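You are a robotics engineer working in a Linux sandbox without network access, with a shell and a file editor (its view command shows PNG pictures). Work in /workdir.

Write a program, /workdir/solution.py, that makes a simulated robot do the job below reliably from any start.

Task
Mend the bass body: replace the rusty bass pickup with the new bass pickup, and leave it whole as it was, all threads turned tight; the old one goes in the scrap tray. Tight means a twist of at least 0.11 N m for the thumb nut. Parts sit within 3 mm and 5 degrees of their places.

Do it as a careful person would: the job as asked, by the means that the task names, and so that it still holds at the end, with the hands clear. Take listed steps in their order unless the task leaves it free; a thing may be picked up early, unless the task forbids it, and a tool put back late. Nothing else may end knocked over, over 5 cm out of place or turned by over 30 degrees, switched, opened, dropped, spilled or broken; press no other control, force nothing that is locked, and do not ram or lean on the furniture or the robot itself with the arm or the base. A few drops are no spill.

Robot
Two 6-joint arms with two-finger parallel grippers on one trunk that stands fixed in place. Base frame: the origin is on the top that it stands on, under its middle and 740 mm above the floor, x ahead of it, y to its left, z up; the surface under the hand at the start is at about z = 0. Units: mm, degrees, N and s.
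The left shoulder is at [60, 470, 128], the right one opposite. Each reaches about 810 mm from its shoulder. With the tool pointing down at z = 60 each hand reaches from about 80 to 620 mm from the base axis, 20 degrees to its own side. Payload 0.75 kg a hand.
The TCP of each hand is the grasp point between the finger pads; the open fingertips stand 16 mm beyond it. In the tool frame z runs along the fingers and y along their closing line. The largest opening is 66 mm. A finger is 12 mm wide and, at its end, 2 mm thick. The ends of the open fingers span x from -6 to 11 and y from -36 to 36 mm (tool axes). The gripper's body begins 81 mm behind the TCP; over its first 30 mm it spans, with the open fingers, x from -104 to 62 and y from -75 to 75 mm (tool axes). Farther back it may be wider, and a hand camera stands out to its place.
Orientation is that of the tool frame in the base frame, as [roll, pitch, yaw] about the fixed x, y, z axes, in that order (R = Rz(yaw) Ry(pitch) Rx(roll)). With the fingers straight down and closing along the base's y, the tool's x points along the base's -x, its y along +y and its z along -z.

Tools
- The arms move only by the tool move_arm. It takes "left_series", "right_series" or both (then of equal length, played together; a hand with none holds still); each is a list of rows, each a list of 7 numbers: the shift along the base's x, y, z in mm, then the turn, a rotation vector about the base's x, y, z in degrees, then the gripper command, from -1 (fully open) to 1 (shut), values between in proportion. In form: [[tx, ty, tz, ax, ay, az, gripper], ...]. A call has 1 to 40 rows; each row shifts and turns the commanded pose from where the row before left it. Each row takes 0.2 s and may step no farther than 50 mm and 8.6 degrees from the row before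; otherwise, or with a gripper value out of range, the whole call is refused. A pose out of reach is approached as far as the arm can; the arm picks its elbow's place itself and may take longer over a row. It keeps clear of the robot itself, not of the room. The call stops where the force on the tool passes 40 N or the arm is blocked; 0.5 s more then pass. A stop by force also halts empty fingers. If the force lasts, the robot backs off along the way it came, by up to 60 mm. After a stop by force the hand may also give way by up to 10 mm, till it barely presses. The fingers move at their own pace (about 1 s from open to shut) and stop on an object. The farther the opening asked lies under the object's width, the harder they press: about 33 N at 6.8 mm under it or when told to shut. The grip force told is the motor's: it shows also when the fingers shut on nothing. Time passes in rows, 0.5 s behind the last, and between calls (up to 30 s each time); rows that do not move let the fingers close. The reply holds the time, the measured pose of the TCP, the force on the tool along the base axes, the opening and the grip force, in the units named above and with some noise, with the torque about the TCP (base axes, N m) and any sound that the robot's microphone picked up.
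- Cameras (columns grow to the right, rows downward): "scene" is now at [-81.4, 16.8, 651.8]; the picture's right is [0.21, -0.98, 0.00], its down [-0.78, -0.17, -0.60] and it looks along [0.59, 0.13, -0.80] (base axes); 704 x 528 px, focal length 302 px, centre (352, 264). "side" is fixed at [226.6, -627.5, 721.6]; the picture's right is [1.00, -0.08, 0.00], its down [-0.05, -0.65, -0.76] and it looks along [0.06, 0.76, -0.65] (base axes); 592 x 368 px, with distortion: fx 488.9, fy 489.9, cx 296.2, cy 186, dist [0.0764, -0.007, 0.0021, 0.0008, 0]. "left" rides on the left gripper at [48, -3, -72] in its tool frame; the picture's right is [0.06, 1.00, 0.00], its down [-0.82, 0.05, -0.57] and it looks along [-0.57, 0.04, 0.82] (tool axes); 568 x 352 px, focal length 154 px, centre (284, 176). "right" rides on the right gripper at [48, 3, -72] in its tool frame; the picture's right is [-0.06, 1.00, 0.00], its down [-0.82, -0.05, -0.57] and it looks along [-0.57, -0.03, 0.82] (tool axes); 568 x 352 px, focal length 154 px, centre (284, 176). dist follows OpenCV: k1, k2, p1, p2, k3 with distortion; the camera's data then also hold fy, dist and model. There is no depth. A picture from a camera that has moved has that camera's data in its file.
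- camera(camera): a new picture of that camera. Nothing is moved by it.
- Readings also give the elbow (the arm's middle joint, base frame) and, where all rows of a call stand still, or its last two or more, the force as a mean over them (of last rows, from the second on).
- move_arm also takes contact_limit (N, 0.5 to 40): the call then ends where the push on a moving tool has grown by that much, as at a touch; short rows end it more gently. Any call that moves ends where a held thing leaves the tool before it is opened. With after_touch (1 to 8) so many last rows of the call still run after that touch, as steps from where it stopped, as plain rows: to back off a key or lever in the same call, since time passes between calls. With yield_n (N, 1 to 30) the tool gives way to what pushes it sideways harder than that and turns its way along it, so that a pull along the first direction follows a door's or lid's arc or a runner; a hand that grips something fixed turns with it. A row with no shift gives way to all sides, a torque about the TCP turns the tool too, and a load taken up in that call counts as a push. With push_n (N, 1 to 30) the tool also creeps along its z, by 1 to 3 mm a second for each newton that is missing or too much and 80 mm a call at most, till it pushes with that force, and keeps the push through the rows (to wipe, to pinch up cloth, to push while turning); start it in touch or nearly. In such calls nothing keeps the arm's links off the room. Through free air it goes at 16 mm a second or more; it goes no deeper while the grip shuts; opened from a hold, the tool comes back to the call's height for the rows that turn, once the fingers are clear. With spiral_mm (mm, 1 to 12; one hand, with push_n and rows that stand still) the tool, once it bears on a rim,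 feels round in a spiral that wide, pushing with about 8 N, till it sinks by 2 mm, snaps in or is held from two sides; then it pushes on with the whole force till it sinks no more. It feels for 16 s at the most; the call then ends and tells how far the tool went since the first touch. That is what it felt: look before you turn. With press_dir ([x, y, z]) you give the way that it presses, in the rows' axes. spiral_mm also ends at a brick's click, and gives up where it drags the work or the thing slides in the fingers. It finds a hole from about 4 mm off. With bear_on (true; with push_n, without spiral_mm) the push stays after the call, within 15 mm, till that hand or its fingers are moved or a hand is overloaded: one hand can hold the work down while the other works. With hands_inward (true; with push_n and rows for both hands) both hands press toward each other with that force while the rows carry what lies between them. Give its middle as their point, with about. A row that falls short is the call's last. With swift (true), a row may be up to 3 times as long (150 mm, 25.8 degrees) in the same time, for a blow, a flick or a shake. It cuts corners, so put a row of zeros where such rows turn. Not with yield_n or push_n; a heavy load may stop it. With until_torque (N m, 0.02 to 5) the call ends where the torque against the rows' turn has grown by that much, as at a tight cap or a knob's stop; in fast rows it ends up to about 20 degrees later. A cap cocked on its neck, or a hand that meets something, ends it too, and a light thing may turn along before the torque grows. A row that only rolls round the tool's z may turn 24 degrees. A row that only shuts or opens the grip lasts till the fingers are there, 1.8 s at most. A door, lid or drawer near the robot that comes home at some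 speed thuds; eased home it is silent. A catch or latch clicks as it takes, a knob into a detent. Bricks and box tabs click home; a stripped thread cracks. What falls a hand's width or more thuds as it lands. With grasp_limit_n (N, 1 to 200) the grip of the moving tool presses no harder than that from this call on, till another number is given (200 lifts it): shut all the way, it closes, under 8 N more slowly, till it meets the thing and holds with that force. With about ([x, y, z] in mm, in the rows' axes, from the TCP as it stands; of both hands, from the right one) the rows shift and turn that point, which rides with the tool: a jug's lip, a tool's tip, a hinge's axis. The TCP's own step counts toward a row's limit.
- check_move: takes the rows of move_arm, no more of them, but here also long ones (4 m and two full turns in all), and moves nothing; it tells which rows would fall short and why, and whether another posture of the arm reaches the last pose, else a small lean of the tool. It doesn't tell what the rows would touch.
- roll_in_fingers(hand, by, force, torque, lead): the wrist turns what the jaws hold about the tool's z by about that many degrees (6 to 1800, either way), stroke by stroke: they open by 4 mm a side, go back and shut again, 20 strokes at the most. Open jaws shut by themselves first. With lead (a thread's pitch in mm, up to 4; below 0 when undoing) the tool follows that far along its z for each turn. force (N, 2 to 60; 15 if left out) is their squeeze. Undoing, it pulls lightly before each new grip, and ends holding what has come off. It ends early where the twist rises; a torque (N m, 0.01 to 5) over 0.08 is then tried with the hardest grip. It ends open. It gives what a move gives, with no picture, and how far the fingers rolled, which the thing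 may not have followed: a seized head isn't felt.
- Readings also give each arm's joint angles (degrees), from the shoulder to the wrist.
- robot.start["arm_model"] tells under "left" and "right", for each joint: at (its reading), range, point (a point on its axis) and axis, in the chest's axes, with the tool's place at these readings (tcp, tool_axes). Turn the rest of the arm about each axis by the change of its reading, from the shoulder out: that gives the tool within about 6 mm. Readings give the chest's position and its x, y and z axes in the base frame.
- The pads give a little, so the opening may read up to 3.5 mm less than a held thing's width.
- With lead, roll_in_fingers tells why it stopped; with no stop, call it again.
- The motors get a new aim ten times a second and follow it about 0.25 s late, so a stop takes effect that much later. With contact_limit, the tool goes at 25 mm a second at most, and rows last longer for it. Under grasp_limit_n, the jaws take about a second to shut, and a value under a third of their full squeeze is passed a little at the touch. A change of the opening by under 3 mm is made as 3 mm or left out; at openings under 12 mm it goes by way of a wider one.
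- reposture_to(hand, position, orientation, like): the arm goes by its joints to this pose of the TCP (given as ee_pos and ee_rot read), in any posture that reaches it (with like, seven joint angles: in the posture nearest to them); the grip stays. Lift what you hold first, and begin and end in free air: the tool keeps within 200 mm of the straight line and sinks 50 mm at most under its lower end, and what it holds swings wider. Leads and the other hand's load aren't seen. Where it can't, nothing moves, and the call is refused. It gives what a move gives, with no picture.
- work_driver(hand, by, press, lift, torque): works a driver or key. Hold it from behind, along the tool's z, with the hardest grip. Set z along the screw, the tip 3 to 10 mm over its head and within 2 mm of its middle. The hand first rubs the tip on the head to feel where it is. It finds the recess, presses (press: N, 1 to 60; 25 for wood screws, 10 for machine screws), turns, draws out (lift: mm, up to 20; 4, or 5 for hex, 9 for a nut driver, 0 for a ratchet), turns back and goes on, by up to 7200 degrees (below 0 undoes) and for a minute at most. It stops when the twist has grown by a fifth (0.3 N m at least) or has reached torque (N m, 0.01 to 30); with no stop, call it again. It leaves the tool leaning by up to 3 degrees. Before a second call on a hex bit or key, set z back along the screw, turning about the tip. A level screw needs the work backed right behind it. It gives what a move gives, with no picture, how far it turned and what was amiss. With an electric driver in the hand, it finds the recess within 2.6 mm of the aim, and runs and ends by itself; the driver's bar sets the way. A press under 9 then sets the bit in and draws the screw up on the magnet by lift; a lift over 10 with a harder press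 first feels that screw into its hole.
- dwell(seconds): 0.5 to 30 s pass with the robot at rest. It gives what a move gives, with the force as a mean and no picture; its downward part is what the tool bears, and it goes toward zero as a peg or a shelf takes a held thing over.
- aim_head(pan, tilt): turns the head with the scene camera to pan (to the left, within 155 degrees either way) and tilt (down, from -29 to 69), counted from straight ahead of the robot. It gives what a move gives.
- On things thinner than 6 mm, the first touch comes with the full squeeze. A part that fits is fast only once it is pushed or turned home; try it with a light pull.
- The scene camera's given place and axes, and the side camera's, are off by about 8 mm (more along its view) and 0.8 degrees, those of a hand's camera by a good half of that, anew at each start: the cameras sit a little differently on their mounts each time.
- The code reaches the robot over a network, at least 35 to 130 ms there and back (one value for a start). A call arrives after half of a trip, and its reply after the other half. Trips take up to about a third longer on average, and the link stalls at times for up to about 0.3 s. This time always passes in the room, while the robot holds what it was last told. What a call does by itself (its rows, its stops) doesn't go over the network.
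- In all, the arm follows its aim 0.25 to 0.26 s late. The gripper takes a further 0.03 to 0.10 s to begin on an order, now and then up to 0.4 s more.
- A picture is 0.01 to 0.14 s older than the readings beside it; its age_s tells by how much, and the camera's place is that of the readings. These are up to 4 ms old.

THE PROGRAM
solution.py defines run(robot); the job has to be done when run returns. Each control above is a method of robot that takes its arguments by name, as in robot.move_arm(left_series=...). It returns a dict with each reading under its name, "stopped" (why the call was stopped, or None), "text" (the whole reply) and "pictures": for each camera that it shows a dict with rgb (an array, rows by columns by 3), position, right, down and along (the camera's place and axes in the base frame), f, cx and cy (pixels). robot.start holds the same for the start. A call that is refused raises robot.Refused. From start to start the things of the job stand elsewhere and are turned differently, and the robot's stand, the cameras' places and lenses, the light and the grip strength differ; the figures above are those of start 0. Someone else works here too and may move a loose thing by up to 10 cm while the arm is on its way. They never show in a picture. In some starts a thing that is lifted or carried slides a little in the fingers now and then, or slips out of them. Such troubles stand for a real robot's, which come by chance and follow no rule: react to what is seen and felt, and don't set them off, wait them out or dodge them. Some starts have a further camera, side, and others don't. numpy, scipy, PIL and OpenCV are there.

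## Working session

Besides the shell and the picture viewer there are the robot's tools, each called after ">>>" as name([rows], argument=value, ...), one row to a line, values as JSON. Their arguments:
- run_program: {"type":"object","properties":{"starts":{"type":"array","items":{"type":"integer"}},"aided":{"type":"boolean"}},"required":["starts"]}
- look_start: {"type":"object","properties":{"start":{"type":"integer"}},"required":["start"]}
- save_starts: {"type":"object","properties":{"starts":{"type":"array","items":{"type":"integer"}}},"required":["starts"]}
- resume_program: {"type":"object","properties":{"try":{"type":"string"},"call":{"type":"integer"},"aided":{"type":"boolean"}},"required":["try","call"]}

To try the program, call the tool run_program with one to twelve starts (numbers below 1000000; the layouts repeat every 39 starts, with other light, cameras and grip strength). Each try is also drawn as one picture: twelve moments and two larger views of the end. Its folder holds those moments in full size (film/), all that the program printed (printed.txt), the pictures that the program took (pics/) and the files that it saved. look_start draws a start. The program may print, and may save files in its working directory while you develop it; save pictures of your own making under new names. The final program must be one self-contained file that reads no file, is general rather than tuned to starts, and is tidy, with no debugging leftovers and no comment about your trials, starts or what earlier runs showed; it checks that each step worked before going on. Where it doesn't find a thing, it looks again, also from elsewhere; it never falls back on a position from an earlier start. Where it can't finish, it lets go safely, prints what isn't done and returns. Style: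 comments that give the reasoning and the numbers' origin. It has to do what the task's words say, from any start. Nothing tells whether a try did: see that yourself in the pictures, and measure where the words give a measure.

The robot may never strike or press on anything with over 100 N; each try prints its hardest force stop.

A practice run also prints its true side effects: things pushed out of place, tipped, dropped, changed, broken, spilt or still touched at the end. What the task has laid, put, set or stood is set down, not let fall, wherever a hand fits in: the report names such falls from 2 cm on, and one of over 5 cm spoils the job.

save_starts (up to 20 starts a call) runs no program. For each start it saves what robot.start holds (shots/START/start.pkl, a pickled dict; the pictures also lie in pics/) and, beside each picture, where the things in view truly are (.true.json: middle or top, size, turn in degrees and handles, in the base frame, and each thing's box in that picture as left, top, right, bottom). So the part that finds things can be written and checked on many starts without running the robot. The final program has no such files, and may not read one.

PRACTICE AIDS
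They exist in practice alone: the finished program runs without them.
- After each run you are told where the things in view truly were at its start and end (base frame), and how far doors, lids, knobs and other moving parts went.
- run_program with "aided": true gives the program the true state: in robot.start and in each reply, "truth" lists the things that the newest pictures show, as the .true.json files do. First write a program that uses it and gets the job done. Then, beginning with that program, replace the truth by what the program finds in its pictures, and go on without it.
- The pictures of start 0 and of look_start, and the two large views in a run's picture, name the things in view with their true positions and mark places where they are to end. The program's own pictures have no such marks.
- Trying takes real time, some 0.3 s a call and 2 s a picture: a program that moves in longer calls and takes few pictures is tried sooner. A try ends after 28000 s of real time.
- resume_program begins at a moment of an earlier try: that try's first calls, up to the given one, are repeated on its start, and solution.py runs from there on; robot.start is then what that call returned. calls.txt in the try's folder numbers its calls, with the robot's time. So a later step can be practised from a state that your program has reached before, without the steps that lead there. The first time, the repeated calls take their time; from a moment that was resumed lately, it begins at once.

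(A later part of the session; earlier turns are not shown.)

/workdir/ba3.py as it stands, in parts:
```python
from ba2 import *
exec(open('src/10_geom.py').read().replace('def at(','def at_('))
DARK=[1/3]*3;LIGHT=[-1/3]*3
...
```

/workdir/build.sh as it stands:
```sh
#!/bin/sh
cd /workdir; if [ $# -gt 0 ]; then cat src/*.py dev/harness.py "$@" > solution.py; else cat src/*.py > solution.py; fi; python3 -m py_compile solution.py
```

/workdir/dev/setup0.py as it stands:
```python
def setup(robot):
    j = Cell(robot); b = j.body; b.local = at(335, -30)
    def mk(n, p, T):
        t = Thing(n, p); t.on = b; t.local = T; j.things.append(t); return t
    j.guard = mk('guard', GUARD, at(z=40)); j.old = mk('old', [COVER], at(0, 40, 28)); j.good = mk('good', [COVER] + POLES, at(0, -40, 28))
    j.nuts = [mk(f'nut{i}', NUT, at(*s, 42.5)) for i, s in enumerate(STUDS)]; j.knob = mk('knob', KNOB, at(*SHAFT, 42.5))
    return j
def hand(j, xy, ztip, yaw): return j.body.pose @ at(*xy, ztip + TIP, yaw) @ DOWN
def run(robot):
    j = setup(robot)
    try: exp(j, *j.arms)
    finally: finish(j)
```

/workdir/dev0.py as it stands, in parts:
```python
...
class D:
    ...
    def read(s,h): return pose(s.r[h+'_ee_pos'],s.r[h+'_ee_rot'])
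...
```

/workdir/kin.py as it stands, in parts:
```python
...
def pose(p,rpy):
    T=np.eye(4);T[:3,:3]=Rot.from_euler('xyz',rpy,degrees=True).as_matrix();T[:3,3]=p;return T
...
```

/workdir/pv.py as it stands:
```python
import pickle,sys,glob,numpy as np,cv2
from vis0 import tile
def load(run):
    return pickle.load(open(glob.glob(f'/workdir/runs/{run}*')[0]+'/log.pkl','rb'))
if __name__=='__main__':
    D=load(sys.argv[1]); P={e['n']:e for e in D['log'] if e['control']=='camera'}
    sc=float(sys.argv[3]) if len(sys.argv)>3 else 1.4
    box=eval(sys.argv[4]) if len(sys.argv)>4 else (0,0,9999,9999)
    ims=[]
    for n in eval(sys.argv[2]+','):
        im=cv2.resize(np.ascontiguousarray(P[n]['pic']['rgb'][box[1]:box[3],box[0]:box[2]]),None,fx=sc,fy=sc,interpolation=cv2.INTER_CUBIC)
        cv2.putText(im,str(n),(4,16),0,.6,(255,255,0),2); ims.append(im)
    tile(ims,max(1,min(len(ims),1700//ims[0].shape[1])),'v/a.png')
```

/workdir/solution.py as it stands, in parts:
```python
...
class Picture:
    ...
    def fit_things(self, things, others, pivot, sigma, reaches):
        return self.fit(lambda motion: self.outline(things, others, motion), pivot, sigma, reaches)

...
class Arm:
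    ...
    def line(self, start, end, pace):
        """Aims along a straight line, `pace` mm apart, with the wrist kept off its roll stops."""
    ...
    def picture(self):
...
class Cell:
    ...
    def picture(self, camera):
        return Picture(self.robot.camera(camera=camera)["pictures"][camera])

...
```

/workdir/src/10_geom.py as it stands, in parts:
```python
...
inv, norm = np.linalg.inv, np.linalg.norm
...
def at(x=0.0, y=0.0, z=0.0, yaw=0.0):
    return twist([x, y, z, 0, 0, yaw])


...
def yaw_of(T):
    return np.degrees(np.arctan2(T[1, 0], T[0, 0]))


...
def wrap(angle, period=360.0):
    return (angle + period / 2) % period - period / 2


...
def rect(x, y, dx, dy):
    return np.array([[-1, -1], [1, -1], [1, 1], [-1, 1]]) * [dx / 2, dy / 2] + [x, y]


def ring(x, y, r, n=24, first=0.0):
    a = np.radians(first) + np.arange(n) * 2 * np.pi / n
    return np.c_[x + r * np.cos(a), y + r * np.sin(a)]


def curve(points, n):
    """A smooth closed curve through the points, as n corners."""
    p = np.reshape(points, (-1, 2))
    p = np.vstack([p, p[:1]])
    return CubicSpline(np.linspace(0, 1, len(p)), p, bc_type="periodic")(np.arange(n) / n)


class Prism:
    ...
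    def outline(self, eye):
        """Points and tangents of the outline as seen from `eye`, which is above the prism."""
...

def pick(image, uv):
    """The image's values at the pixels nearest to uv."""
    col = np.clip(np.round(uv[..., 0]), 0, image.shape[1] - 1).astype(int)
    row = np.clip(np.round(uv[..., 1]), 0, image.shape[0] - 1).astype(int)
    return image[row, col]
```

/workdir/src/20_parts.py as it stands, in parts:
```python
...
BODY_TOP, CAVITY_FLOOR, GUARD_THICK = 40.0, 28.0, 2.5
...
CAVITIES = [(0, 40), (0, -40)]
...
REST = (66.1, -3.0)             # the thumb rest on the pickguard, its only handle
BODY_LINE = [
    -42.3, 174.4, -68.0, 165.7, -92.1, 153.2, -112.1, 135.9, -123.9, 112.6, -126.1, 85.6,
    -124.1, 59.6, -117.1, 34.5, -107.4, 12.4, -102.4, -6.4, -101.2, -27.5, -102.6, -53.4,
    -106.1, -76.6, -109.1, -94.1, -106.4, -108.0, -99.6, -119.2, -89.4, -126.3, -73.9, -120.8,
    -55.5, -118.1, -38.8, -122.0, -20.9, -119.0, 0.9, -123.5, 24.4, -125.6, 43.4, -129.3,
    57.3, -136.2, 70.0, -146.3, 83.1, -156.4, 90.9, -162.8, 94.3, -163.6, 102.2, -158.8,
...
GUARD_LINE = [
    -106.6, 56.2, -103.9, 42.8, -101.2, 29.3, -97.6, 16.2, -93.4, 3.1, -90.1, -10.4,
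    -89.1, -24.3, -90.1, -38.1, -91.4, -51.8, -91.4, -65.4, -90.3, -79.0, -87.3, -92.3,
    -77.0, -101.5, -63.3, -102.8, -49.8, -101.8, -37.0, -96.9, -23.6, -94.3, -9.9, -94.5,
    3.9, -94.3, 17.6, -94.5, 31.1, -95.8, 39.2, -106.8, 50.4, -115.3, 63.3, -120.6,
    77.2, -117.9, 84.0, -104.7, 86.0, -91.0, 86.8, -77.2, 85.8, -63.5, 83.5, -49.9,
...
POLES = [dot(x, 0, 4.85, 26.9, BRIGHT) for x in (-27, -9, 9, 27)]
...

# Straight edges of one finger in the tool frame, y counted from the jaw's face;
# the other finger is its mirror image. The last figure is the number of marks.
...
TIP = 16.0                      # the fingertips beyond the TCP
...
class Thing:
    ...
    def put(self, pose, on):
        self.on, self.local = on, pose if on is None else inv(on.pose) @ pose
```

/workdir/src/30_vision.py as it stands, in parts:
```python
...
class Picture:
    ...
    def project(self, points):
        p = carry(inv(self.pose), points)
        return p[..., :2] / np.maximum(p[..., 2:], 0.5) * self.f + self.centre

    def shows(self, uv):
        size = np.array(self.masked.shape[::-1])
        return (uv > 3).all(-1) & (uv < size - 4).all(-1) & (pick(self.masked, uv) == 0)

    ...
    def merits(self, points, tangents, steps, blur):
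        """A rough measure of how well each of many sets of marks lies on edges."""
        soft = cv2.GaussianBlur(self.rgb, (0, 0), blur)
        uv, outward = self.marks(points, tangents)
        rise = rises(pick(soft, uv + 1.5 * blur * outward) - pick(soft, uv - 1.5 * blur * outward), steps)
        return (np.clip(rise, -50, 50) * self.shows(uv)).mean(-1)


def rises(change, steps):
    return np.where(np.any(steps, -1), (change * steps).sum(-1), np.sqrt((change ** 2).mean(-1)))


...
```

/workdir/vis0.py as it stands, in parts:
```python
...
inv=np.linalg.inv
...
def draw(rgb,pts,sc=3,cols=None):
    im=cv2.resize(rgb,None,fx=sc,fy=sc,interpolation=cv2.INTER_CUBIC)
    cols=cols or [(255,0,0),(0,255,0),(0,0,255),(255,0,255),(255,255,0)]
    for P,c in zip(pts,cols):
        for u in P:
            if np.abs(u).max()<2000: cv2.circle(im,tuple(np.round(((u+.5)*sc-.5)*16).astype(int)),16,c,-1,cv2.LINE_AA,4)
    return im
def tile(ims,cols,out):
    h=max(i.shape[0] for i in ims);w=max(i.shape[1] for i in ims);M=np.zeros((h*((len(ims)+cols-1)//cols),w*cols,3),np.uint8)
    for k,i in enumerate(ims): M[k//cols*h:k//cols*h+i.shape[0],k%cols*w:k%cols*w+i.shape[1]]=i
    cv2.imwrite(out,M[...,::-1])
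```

View /workdir/v/b.png

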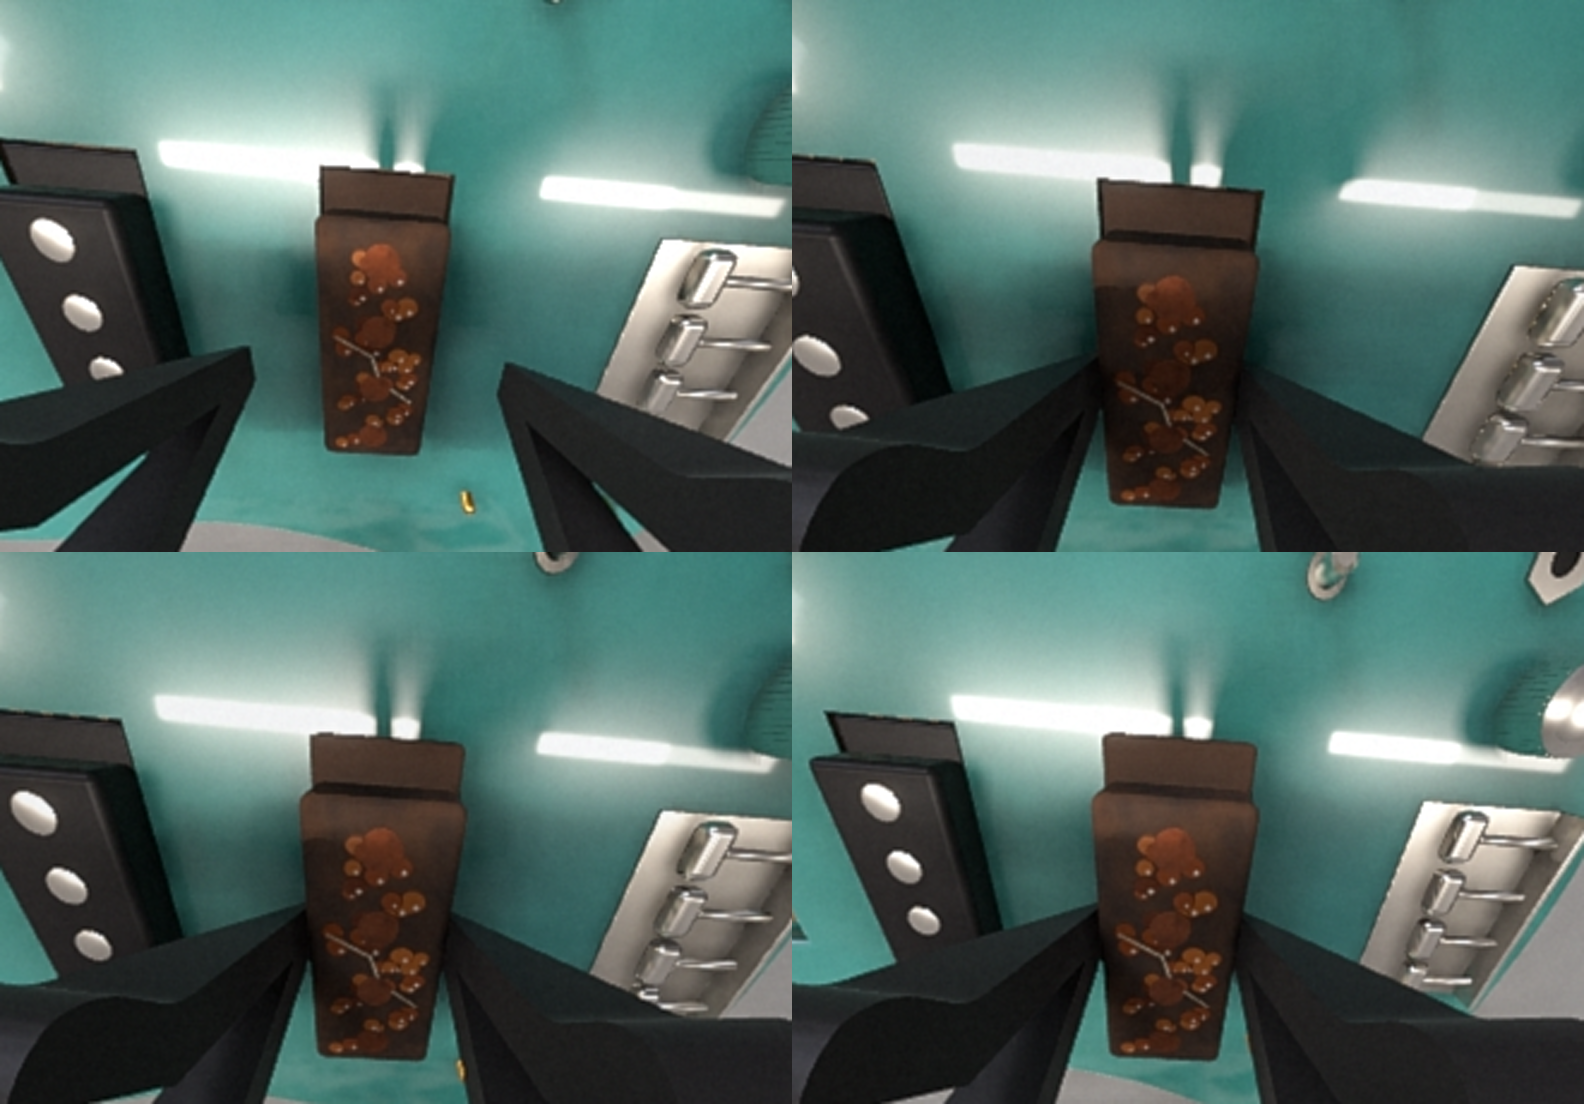

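```bash
cd /workdir && python3 - <<'E'
s=open('src/10_geom.py').read()
s=s.replace('''def pick(image, uv):''','''class Sign:
    """A part's top, `z` above its underside, as a pattern to be searched for over a wide area.

    `tone` mixes the logarithms of red, green and blue, which makes it proof against the light's
    strength and colour. `patches` are polygons with their tone, amid a `margin` of tone 0.
    The pattern repeats after a turn of `period` degrees and is drawn in cells of `cell` mm.
    """

    def __init__(self, tone, z, patches, margin, period, cell):
        self.tone, self.z, self.cell = np.float32(tone), z, cell
        radius = norm(patches[0][0], axis=1).max()
        half = int((radius + margin) / cell) + 1
        self.patterns = []
        for yaw in np.arange(0, period, 7.5):
            tones, area = np.zeros((2, 8 * half + 4, 8 * half + 4), np.float32)
            for corners, level in patches:
                cells = np.int32(np.round(corners @ at(yaw=yaw)[:2, :2].T * 4 / cell + 4 * half + 1.5))
                cv2.fillPoly(tones, [cells], level)
                cv2.fillPoly(area, [cells], 1)
                cv2.polylines(area, [cells], True, 1, int(8 * margin / cell) + 1)
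            tones, area = (cv2.resize(a, None, fx=0.25, fy=0.25, interpolation=cv2.INTER_AREA) for a in (tones, area))
            area /= area.sum()
            tones -= (tones * area).sum()
            self.patterns.append((yaw, tones * area / np.sqrt((tones ** 2 * area).sum()), area))


def pick(image, uv):''')
open('src/10_geom.py','w').write(s)
s=open('src/20_parts.py').read()
s=s.replace('''# Straight edges of one finger''','''GREY = [1 / 3] * 3
BASS_SIGN = Sign([-1, 1.5, -0.5], 35, [(curve(BODY_LINE, 80), 1), (curve(GUARD_LINE, 80), 0)], 25, 360, 6)
GUARD_SIGN = Sign(GREY, GUARD_THICK, [(curve(GUARD_LINE, 80), 1), (rect(*REST, 11, 55), -1)]
                  + [(rect(*c, 75, 35), 0) for c in CAVITIES], 15, 360, 4)
TRAY_SIGN = Sign([1, -1, 0], 18, [(rect(0, 0, 110, 130), 1)], 20, 180, 4)
NEW_SIGN = Sign(GREY, 26.5, [(rect(0, 0, 74, 34), -1)] + [(p.corners, 0.3) for p in POLES], 2, 180, 2)
OLD_SIGN = Sign([1, -0.5, -0.5], 20, [(rect(0, 0, 80, 34), 1)], 10, 180, 2)
NUT_SIGN = Sign([0.5, 0.5, -1], 9, [(ring(0, 0, 10), 1)], 6, 1, 1.5)
KNOB_SIGN = Sign([1, -1, 0], 19, [(ring(0, 0, 10.5), 1)], 6, 1, 1.5)

# Straight edges of one finger''')
open('src/20_parts.py','w').write(s)
s=open('src/30_vision.py').read()
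s=s.replace('''def rises(change, steps):''','''    def from_above(self, centre, z, half, cell):
        """The plane at height z around `centre`: its points, their colours and which are seen."""
        ticks = np.arange(-half, half + cell, cell)
        x, y = np.meshgrid(centre[0] + ticks, centre[1] + ticks)
        points = np.dstack([x, y, np.full_like(x, z)])
        uv = self.project(points)
        return points, cv2.remap(self.rgb, uv.astype(np.float32), None, cv2.INTER_LINEAR), self.shows(uv)

    def search(self, sign, centre, floor, half, count=4):
        """The likeliest poses of a part that lies on `floor` near `centre`, each after its score."""
        points, colours, seen = self.from_above(centre, floor + sign.z, half, sign.cell)
        if not seen.any():
            return []
        tones = np.log(colours + 10) @ sign.tone
        tones[~seen] = np.median(tones[seen])
        scores = []
        for _, pattern, area in sign.patterns:
            spread = cv2.filter2D(tones ** 2, -1, area) - cv2.filter2D(tones, -1, area) ** 2
            # A correlation, damped where the tone varies by less than light and shade make it.
            scores.append(cv2.filter2D(tones, -1, pattern) / np.sqrt(spread + 0.15 ** 2))
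        best, turn, found = np.max(scores, 0), np.argmax(scores, 0), []
        for _ in range(count):
            cell = np.unravel_index(best.argmax(), best.shape)
            found.append((best[cell], at(*points[cell][:2], floor, sign.patterns[turn[cell]][0])))
            best[norm(points - points[cell], axis=2) < 0.4 * len(area) * sign.cell] = -1
        return found


def rises(change, steps):''').replace("mean(-1)\n\n\n    def from_above","mean(-1)\n\n    def from_above")
open('src/30_vision.py','w').write(s)
E
./build.sh; cat > /tmp/t2.py <<'E'
import sys; sys.path.insert(0,'/workdir')
import pickle,json,time,numpy as np
from solution import *
np.set_printoptions(precision=1,suppress=True)
for s in range(39):
    st=pickle.load(open(f'shots/{s}/start.pkl','rb')); P=Picture(st['pictures']['scene'])
    T=json.load(open(f'shots/{s}/pics/000_scene.true.json'))['things']
    def tr(n,f=lambda t:True):
        c=[t for t in T if t['name']==n and 'centre' in t and f(t)] or [dict(t,centre=t['top']) for t in T if t['name']==n and f(t) and 'top' in t]
        return c[0] if c else None
    o=[]; t0=time.time()
    for sg,t,dy,per in ((BASS_SIGN,tr('bass body'),90,360),(TRAY_SIGN,tr('scrap tray'),0,180),(NEW_SIGN,tr('bass pickup',lambda t:t['centre'][2]<20),90,180)):
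        f=P.search(sg,(280,80),0,470)
        if t is None: o.append(f'none {f[0][0]:.2f} {f[0][1][:2,3]}'); continue
        d=[norm(p[:2,3]-t['centre'][:2]) for _,p in f]; k=int(np.argmin(d))
        o.append(f"k{k} d{d[k]:3.0f} y{wrap(yaw_of(f[k][1])-t['yaw']-dy,per):4.0f} {f[k][0]:.2f}/{f[0 if k else 1][0]:.2f}")
    print(s,' | '.join(o),f'{time.time()-t0:.1f}s')
E
python3 /tmp/t2.py
```

```text
0 k0 d 11 y   0 0.54/0.35 | k0 d  7 y  -2 0.83/0.53 | k1 d 16 y   1 0.67/0.67 1.4s
1 k0 d 15 y   0 0.63/0.34 | k0 d 11 y  -3 0.87/0.52 | k1 d 15 y   3 0.61/0.73 1.3s
2 k0 d  3 y   0 0.63/0.34 | k0 d  3 y  -0 0.87/0.52 | k1 d  3 y  -0 0.66/0.72 1.3s
3 k0 d 11 y   0 0.63/0.43 | k0 d  7 y   4 0.89/0.52 | k1 d  7 y   3 0.59/0.73 1.2s
4 k0 d 13 y   0 0.61/0.42 | k0 d  8 y  -1 0.87/0.53 | k1 d  9 y   2 0.48/0.75 1.3s
5 k0 d 11 y   0 0.57/0.36 | k0 d  2 y  -0 0.85/0.53 | k1 d  4 y  -2 0.54/0.69 1.3s
6 k0 d 15 y   0 0.58/0.34 | k0 d 11 y   4 0.87/0.52 | k1 d  5 y  -2 0.55/0.72 1.3s
7 k0 d  2 y   0 0.61/0.41 | k0 d  8 y   2 0.87/0.52 | k1 d  9 y   0 0.62/0.71 1.2s
8 k0 d 15 y   0 0.59/0.38 | k0 d 23 y  -4 0.84/0.52 | k1 d 19 y  -4 0.53/0.74 1.2s
9 k0 d 14 y   0 0.58/0.38 | k0 d 10 y   2 0.86/0.53 | k0 d 16 y  -2 0.76/0.72 1.2s
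10 k0 d  8 y   0 0.61/0.34 | k0 d  3 y  -2 0.88/0.52 | k1 d  3 y  -2 0.68/0.73 1.3s
11 k0 d  8 y   0 0.56/0.34 | k0 d 12 y   0 0.84/0.53 | k0 d333 y -63 0.73/0.63 1.2s
12 k0 d 13 y   0 0.63/0.42 | k0 d 10 y   0 0.88/0.52 | k1 d  9 y   4 0.60/0.71 1.3s
13 k0 d 14 y   0 0.66/0.40 | k0 d 11 y  -0 0.90/0.53 | k1 d 10 y  -2 0.60/0.74 1.2s
14 k0 d 13 y   0 0.64/0.40 | k0 d 12 y  -2 0.89/0.52 | k0 d444 y   0 0.69/0.64 1.2s
15 k0 d 15 y   0 0.62/0.38 | k0 d 17 y  -4 0.86/0.51 | k1 d 20 y   1 0.74/0.75 1.2s
16 k0 d 14 y   0 0.60/0.40 | k0 d 11 y  -2 0.88/0.51 | k3 d 13 y   1 0.51/0.69 1.3s
17 k0 d 20 y   0 0.52/0.40 | k0 d  7 y   2 0.88/0.53 | k1 d 17 y   3 0.62/0.74 1.2s
18 k0 d 15 y   0 0.59/0.43 | k0 d  8 y   2 0.87/0.52 | k1 d  6 y   3 0.58/0.76 1.3s
19 k0 d  6 y   0 0.64/0.42 | k0 d  9 y   2 0.87/0.53 | k0 d  9 y   2 0.75/0.72 1.2s
20 k0 d 16 y   0 0.64/0.37 | k0 d 14 y   2 0.87/0.52 | k1 d 19 y   2 0.61/0.74 1.3s
21 k0 d 10 y   0 0.64/0.39 | k0 d 16 y  -0 0.89/0.52 | k1 d 11 y  -1 0.59/0.73 1.2s
22 k0 d  7 y   0 0.60/0.36 | k0 d  2 y  -2 0.89/0.52 | k1 d  4 y  -2 0.68/0.70 1.3s
23 k0 d 12 y   0 0.66/0.41 | k0 d 18 y  -2 0.88/0.52 | k1 d  9 y   1 0.63/0.74 1.2s
24 k0 d 11 y   0 0.62/0.42 | k0 d  3 y   0 0.90/0.51 | k1 d  3 y   0 0.54/0.69 1.3s
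25 none 0.66 [350.  24.] | k0 d 16 y  -2 0.89/0.52 | k1 d 17 y   0 0.51/0.72 1.2s
26 k0 d 16 y   0 0.56/0.37 | k0 d 10 y   4 0.83/0.53 | k1 d  3 y  -2 0.52/0.72 1.3s
27 k0 d  4 y   0 0.62/0.41 | k0 d  6 y   0 0.91/0.51 | k1 d  6 y  -2 0.48/0.68 1.3s
28 k0 d 21 y   0 0.56/0.34 | k0 d 21 y  -2 0.85/0.53 | k2 d 14 y   2 0.43/0.74 1.3s
29 k0 d  5 y   0 0.60/0.42 | k0 d 11 y   2 0.90/0.52 | k1 d 13 y  -2 0.64/0.69 1.2s
30 k0 d  7 y   0 0.60/0.41 | k0 d  6 y  -4 0.88/0.53 | k1 d  6 y   2 0.61/0.69 1.3s
31 k0 d 21 y   0 0.64/0.42 | k0 d 18 y   0 0.88/0.52 | k1 d 21 y  -1 0.56/0.74 1.3s
32 k0 d 10 y   0 0.65/0.41 | k0 d 13 y   2 0.88/0.51 | k1 d 13 y   2 0.52/0.72 1.3s
33 k0 d  6 y   0 0.60/0.41 | k0 d 11 y  -2 0.89/0.52 | k1 d 10 y   2 0.62/0.69 1.2s
34 k0 d 12 y   0 0.64/0.42 | k0 d 19 y  -0 0.90/0.51 | k1 d 14 y   3 0.62/0.68 1.3s
35 k0 d 15 y   0 0.57/0.39 | k0 d  8 y  -2 0.84/0.52 | k0 d  5 y  -0 0.71/0.67 1.2s
36 k0 d 11 y   0 0.62/0.43 | k0 d  5 y  -0 0.88/0.52 | k1 d  7 y  -2 0.57/0.71 1.2s
37 k0 d  9 y   0 0.60/0.43 | k0 d 18 y   3 0.86/0.52 | k1 d 19 y  -4 0.59/0.76 1.2s
38 k0 d  9 y   0 0.64/0.33 | k0 d  2 y   3 0.86/0.51 | k1 d 11 y  -3 0.50/0.74 1.3s
```

```bash
cd /workdir
cat > /tmp/off.py <<'E'
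import sys; sys.path.insert(0,'/workdir')
import pickle,json,time,numpy as np,cv2
from solution import *
from pv import load
from vis0 import tile,draw
exec(open('/workdir/dev/setup0.py').read())
np.set_printoptions(precision=1,suppress=True,linewidth=170)
def tw(T): return np.r_[T[:3, 3], Rot.from_matrix(T[:3, :3]).as_rotvec(degrees=True)]
class Rb: pass
def state(D,n,start):
    r=Rb(); r.start=start; j=setup(r); s=pickle.loads(D['states'][n])
    for a,d in zip(j.arms,s['arms']): vars(a).update(d)
    by={o.name:o for o in j.arms+j.things}; by[None]=None
    for name,on,local,_,rest in s['things']: vars(by[name]).update(rest); by[name].on=by[on]
    e=[e for e in D['log'] if e['n']==n][0]; j.picture=lambda c: Picture(e['pic'])
    return j,j.arms[e['camera']=='right'].picture(),e
E
cat > /tmp/t3.py <<'E'
exec(open('/tmp/off.py').read())
S=load('013')['start']; D=load('014'); ims=[]
for n in (277,285,283):
    j,P,e=state(D,n,S); P.pose=inv(j.body.pose)@P.pose
    for z in (40,28):
        pts,c,seen=P.from_above((0,-130),z,70,.35); c=np.ascontiguousarray(c[::-1].astype(np.uint8))
        for k in range(0,141,10): cv2.line(c,(int(k/.35),0),(int(k/.35),8 if k!=70 else 400),(255,0,0)); cv2.line(c,(0,int(k/.35)),(8 if k!=70 else 400,int(k/.35)),(255,0,0))
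        ims.append(c)
tile(ims[0::2]+ims[1::2],3,'v/a.png')
D=load('017')
for n in [e['n'] for e in D['log'] if e.get('camera')=='left']:
    j,P,e=state(D,n,S); g=j.guard
    m,h=P.fit_things([g],j.things,g.pose,[3,3,3,1.5,1.5,1.5],(8,5,3,2,2))
    print(n,tw(inv(j.body.pose)@g.pose),tw(inv(j.body.pose)@m@g.pose),h.sum(),len(h),[(t['centre'],t['yaw'],t['tilt']) for t in e['truth'] if 'guard' in t['name'] or t['name']=='bass body'])
E
python3 /tmp/t3.py
```

```text
272 [ 1.2 -0.1 69.7  0.   0.2 -0.1] [ 2.   0.  66.4  1.3 -0.4 -0.2] 161 191 [([325.0, -41.0, 78.0], -90.0, 0), ([334.0, -24.0, 27.0], -90.0, 0)]
274 [ 1.3  0.2 70.6  0.1  0.1 -0.1] [ 0.9  0.3 71.2  0.1 -0.4 -0.3] 135 160 [([326.0, -41.0, 79.0], -90.0, 0), ([334.0, -24.0, 27.0], -90.0, 0)]
276 [ 1.5  0.6 71.5  0.2 -0.  -0.1] [ 1.   0.9 70.   1.2  0.2 -1.2] 163 179 [([326.0, -41.0, 80.0], -90.0, 0), ([334.0, -24.0, 27.0], -90.0, 0)]
```

View /workdir/v/a.png

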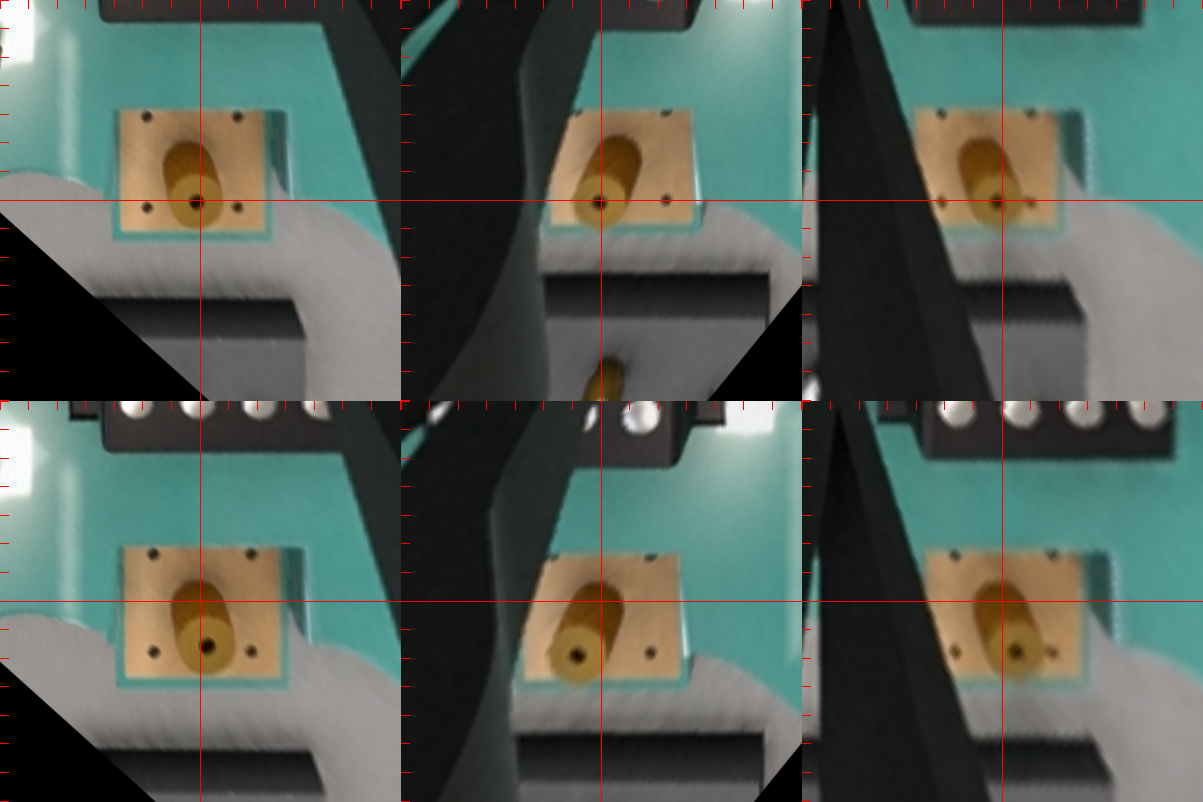

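```bash
cd /workdir
cat > /tmp/t3.py <<'E'
exec(open('/tmp/off.py').read())
S=load('013')['start']; ims=[]
for run,ns in (('013',(266,268,270,272,276)),('014',[e['n'] for e in load('014')['log'] if e.get('camera')=='right']),('017',[e['n'] for e in load('017')['log'] if e.get('camera')=='right'][:4])):
  D=load(run)
  for n in ns:
    j,P,e=state(D,n,S); g=j.guard; R=j.arms[1]
    if g.on is not R: g.put(g.pose,R)
    m,h=P.fit_things([g],j.things,R.pose@at(z=TIP),[4,.3,2,1,4,.4],(8,5,3,2,2))
    print(run,n,tw(inv(g.pose)@m@g.pose),h.sum(),len(h))
    if n in (270,276) or run=='014':
        pts,tg,st=P.outline([g],j.things,m); ims.append(draw(P.rgb.astype(np.uint8),[P.project(pts)],1))
        P.pose=inv(m@g.pose)@P.pose
        pts,c,seen=P.from_above((0,-40),2.5,50,.25); c=np.ascontiguousarray(c[::-1].astype(np.uint8))
        for x,y in rect(0,0,76,36): cv2.circle(c,(int((x+50)*4),int((50-y)*4)),2,(255,0,0),-1)
        ims.append(c)
tile(ims[:8],4,'v/a.png')
E
python3 /tmp/t3.py
```

```text
013 266 [-0.  -0.1  0.5  0.8 -0.3  0. ] 76 79
013 268 [-0.   0.   0.3  0.8 -0.5 -0. ] 76 79
013 270 [-0.   0.   0.3  0.8 -0.5 -0. ] 75 78
013 272 [-0.   0.   0.3  0.9 -0.5 -0. ] 74 78
013 276 [-0.   0.1  0.2  0.9 -0.5 -0. ] 76 79
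014 273 [ 0.   0.2  0.   0.8 -0.5 -0.1] 78 80
014 275 [ 0.   0.2  0.1  0.8 -0.6 -0.1] 76 78
017 287 [-0.   0.4  1.1 -0.4 -0.  -0.6] 72 77
017 297 [-0.2 -0.3  1.8  0.7  0.5  0.1] 73 76
017 305 [-0.1 -0.1  1.5 -1.   0.1 -0.2] 75 78
017 318 [-0.1 -0.   1.6 -0.   0.1 -0.2] 74 78
```

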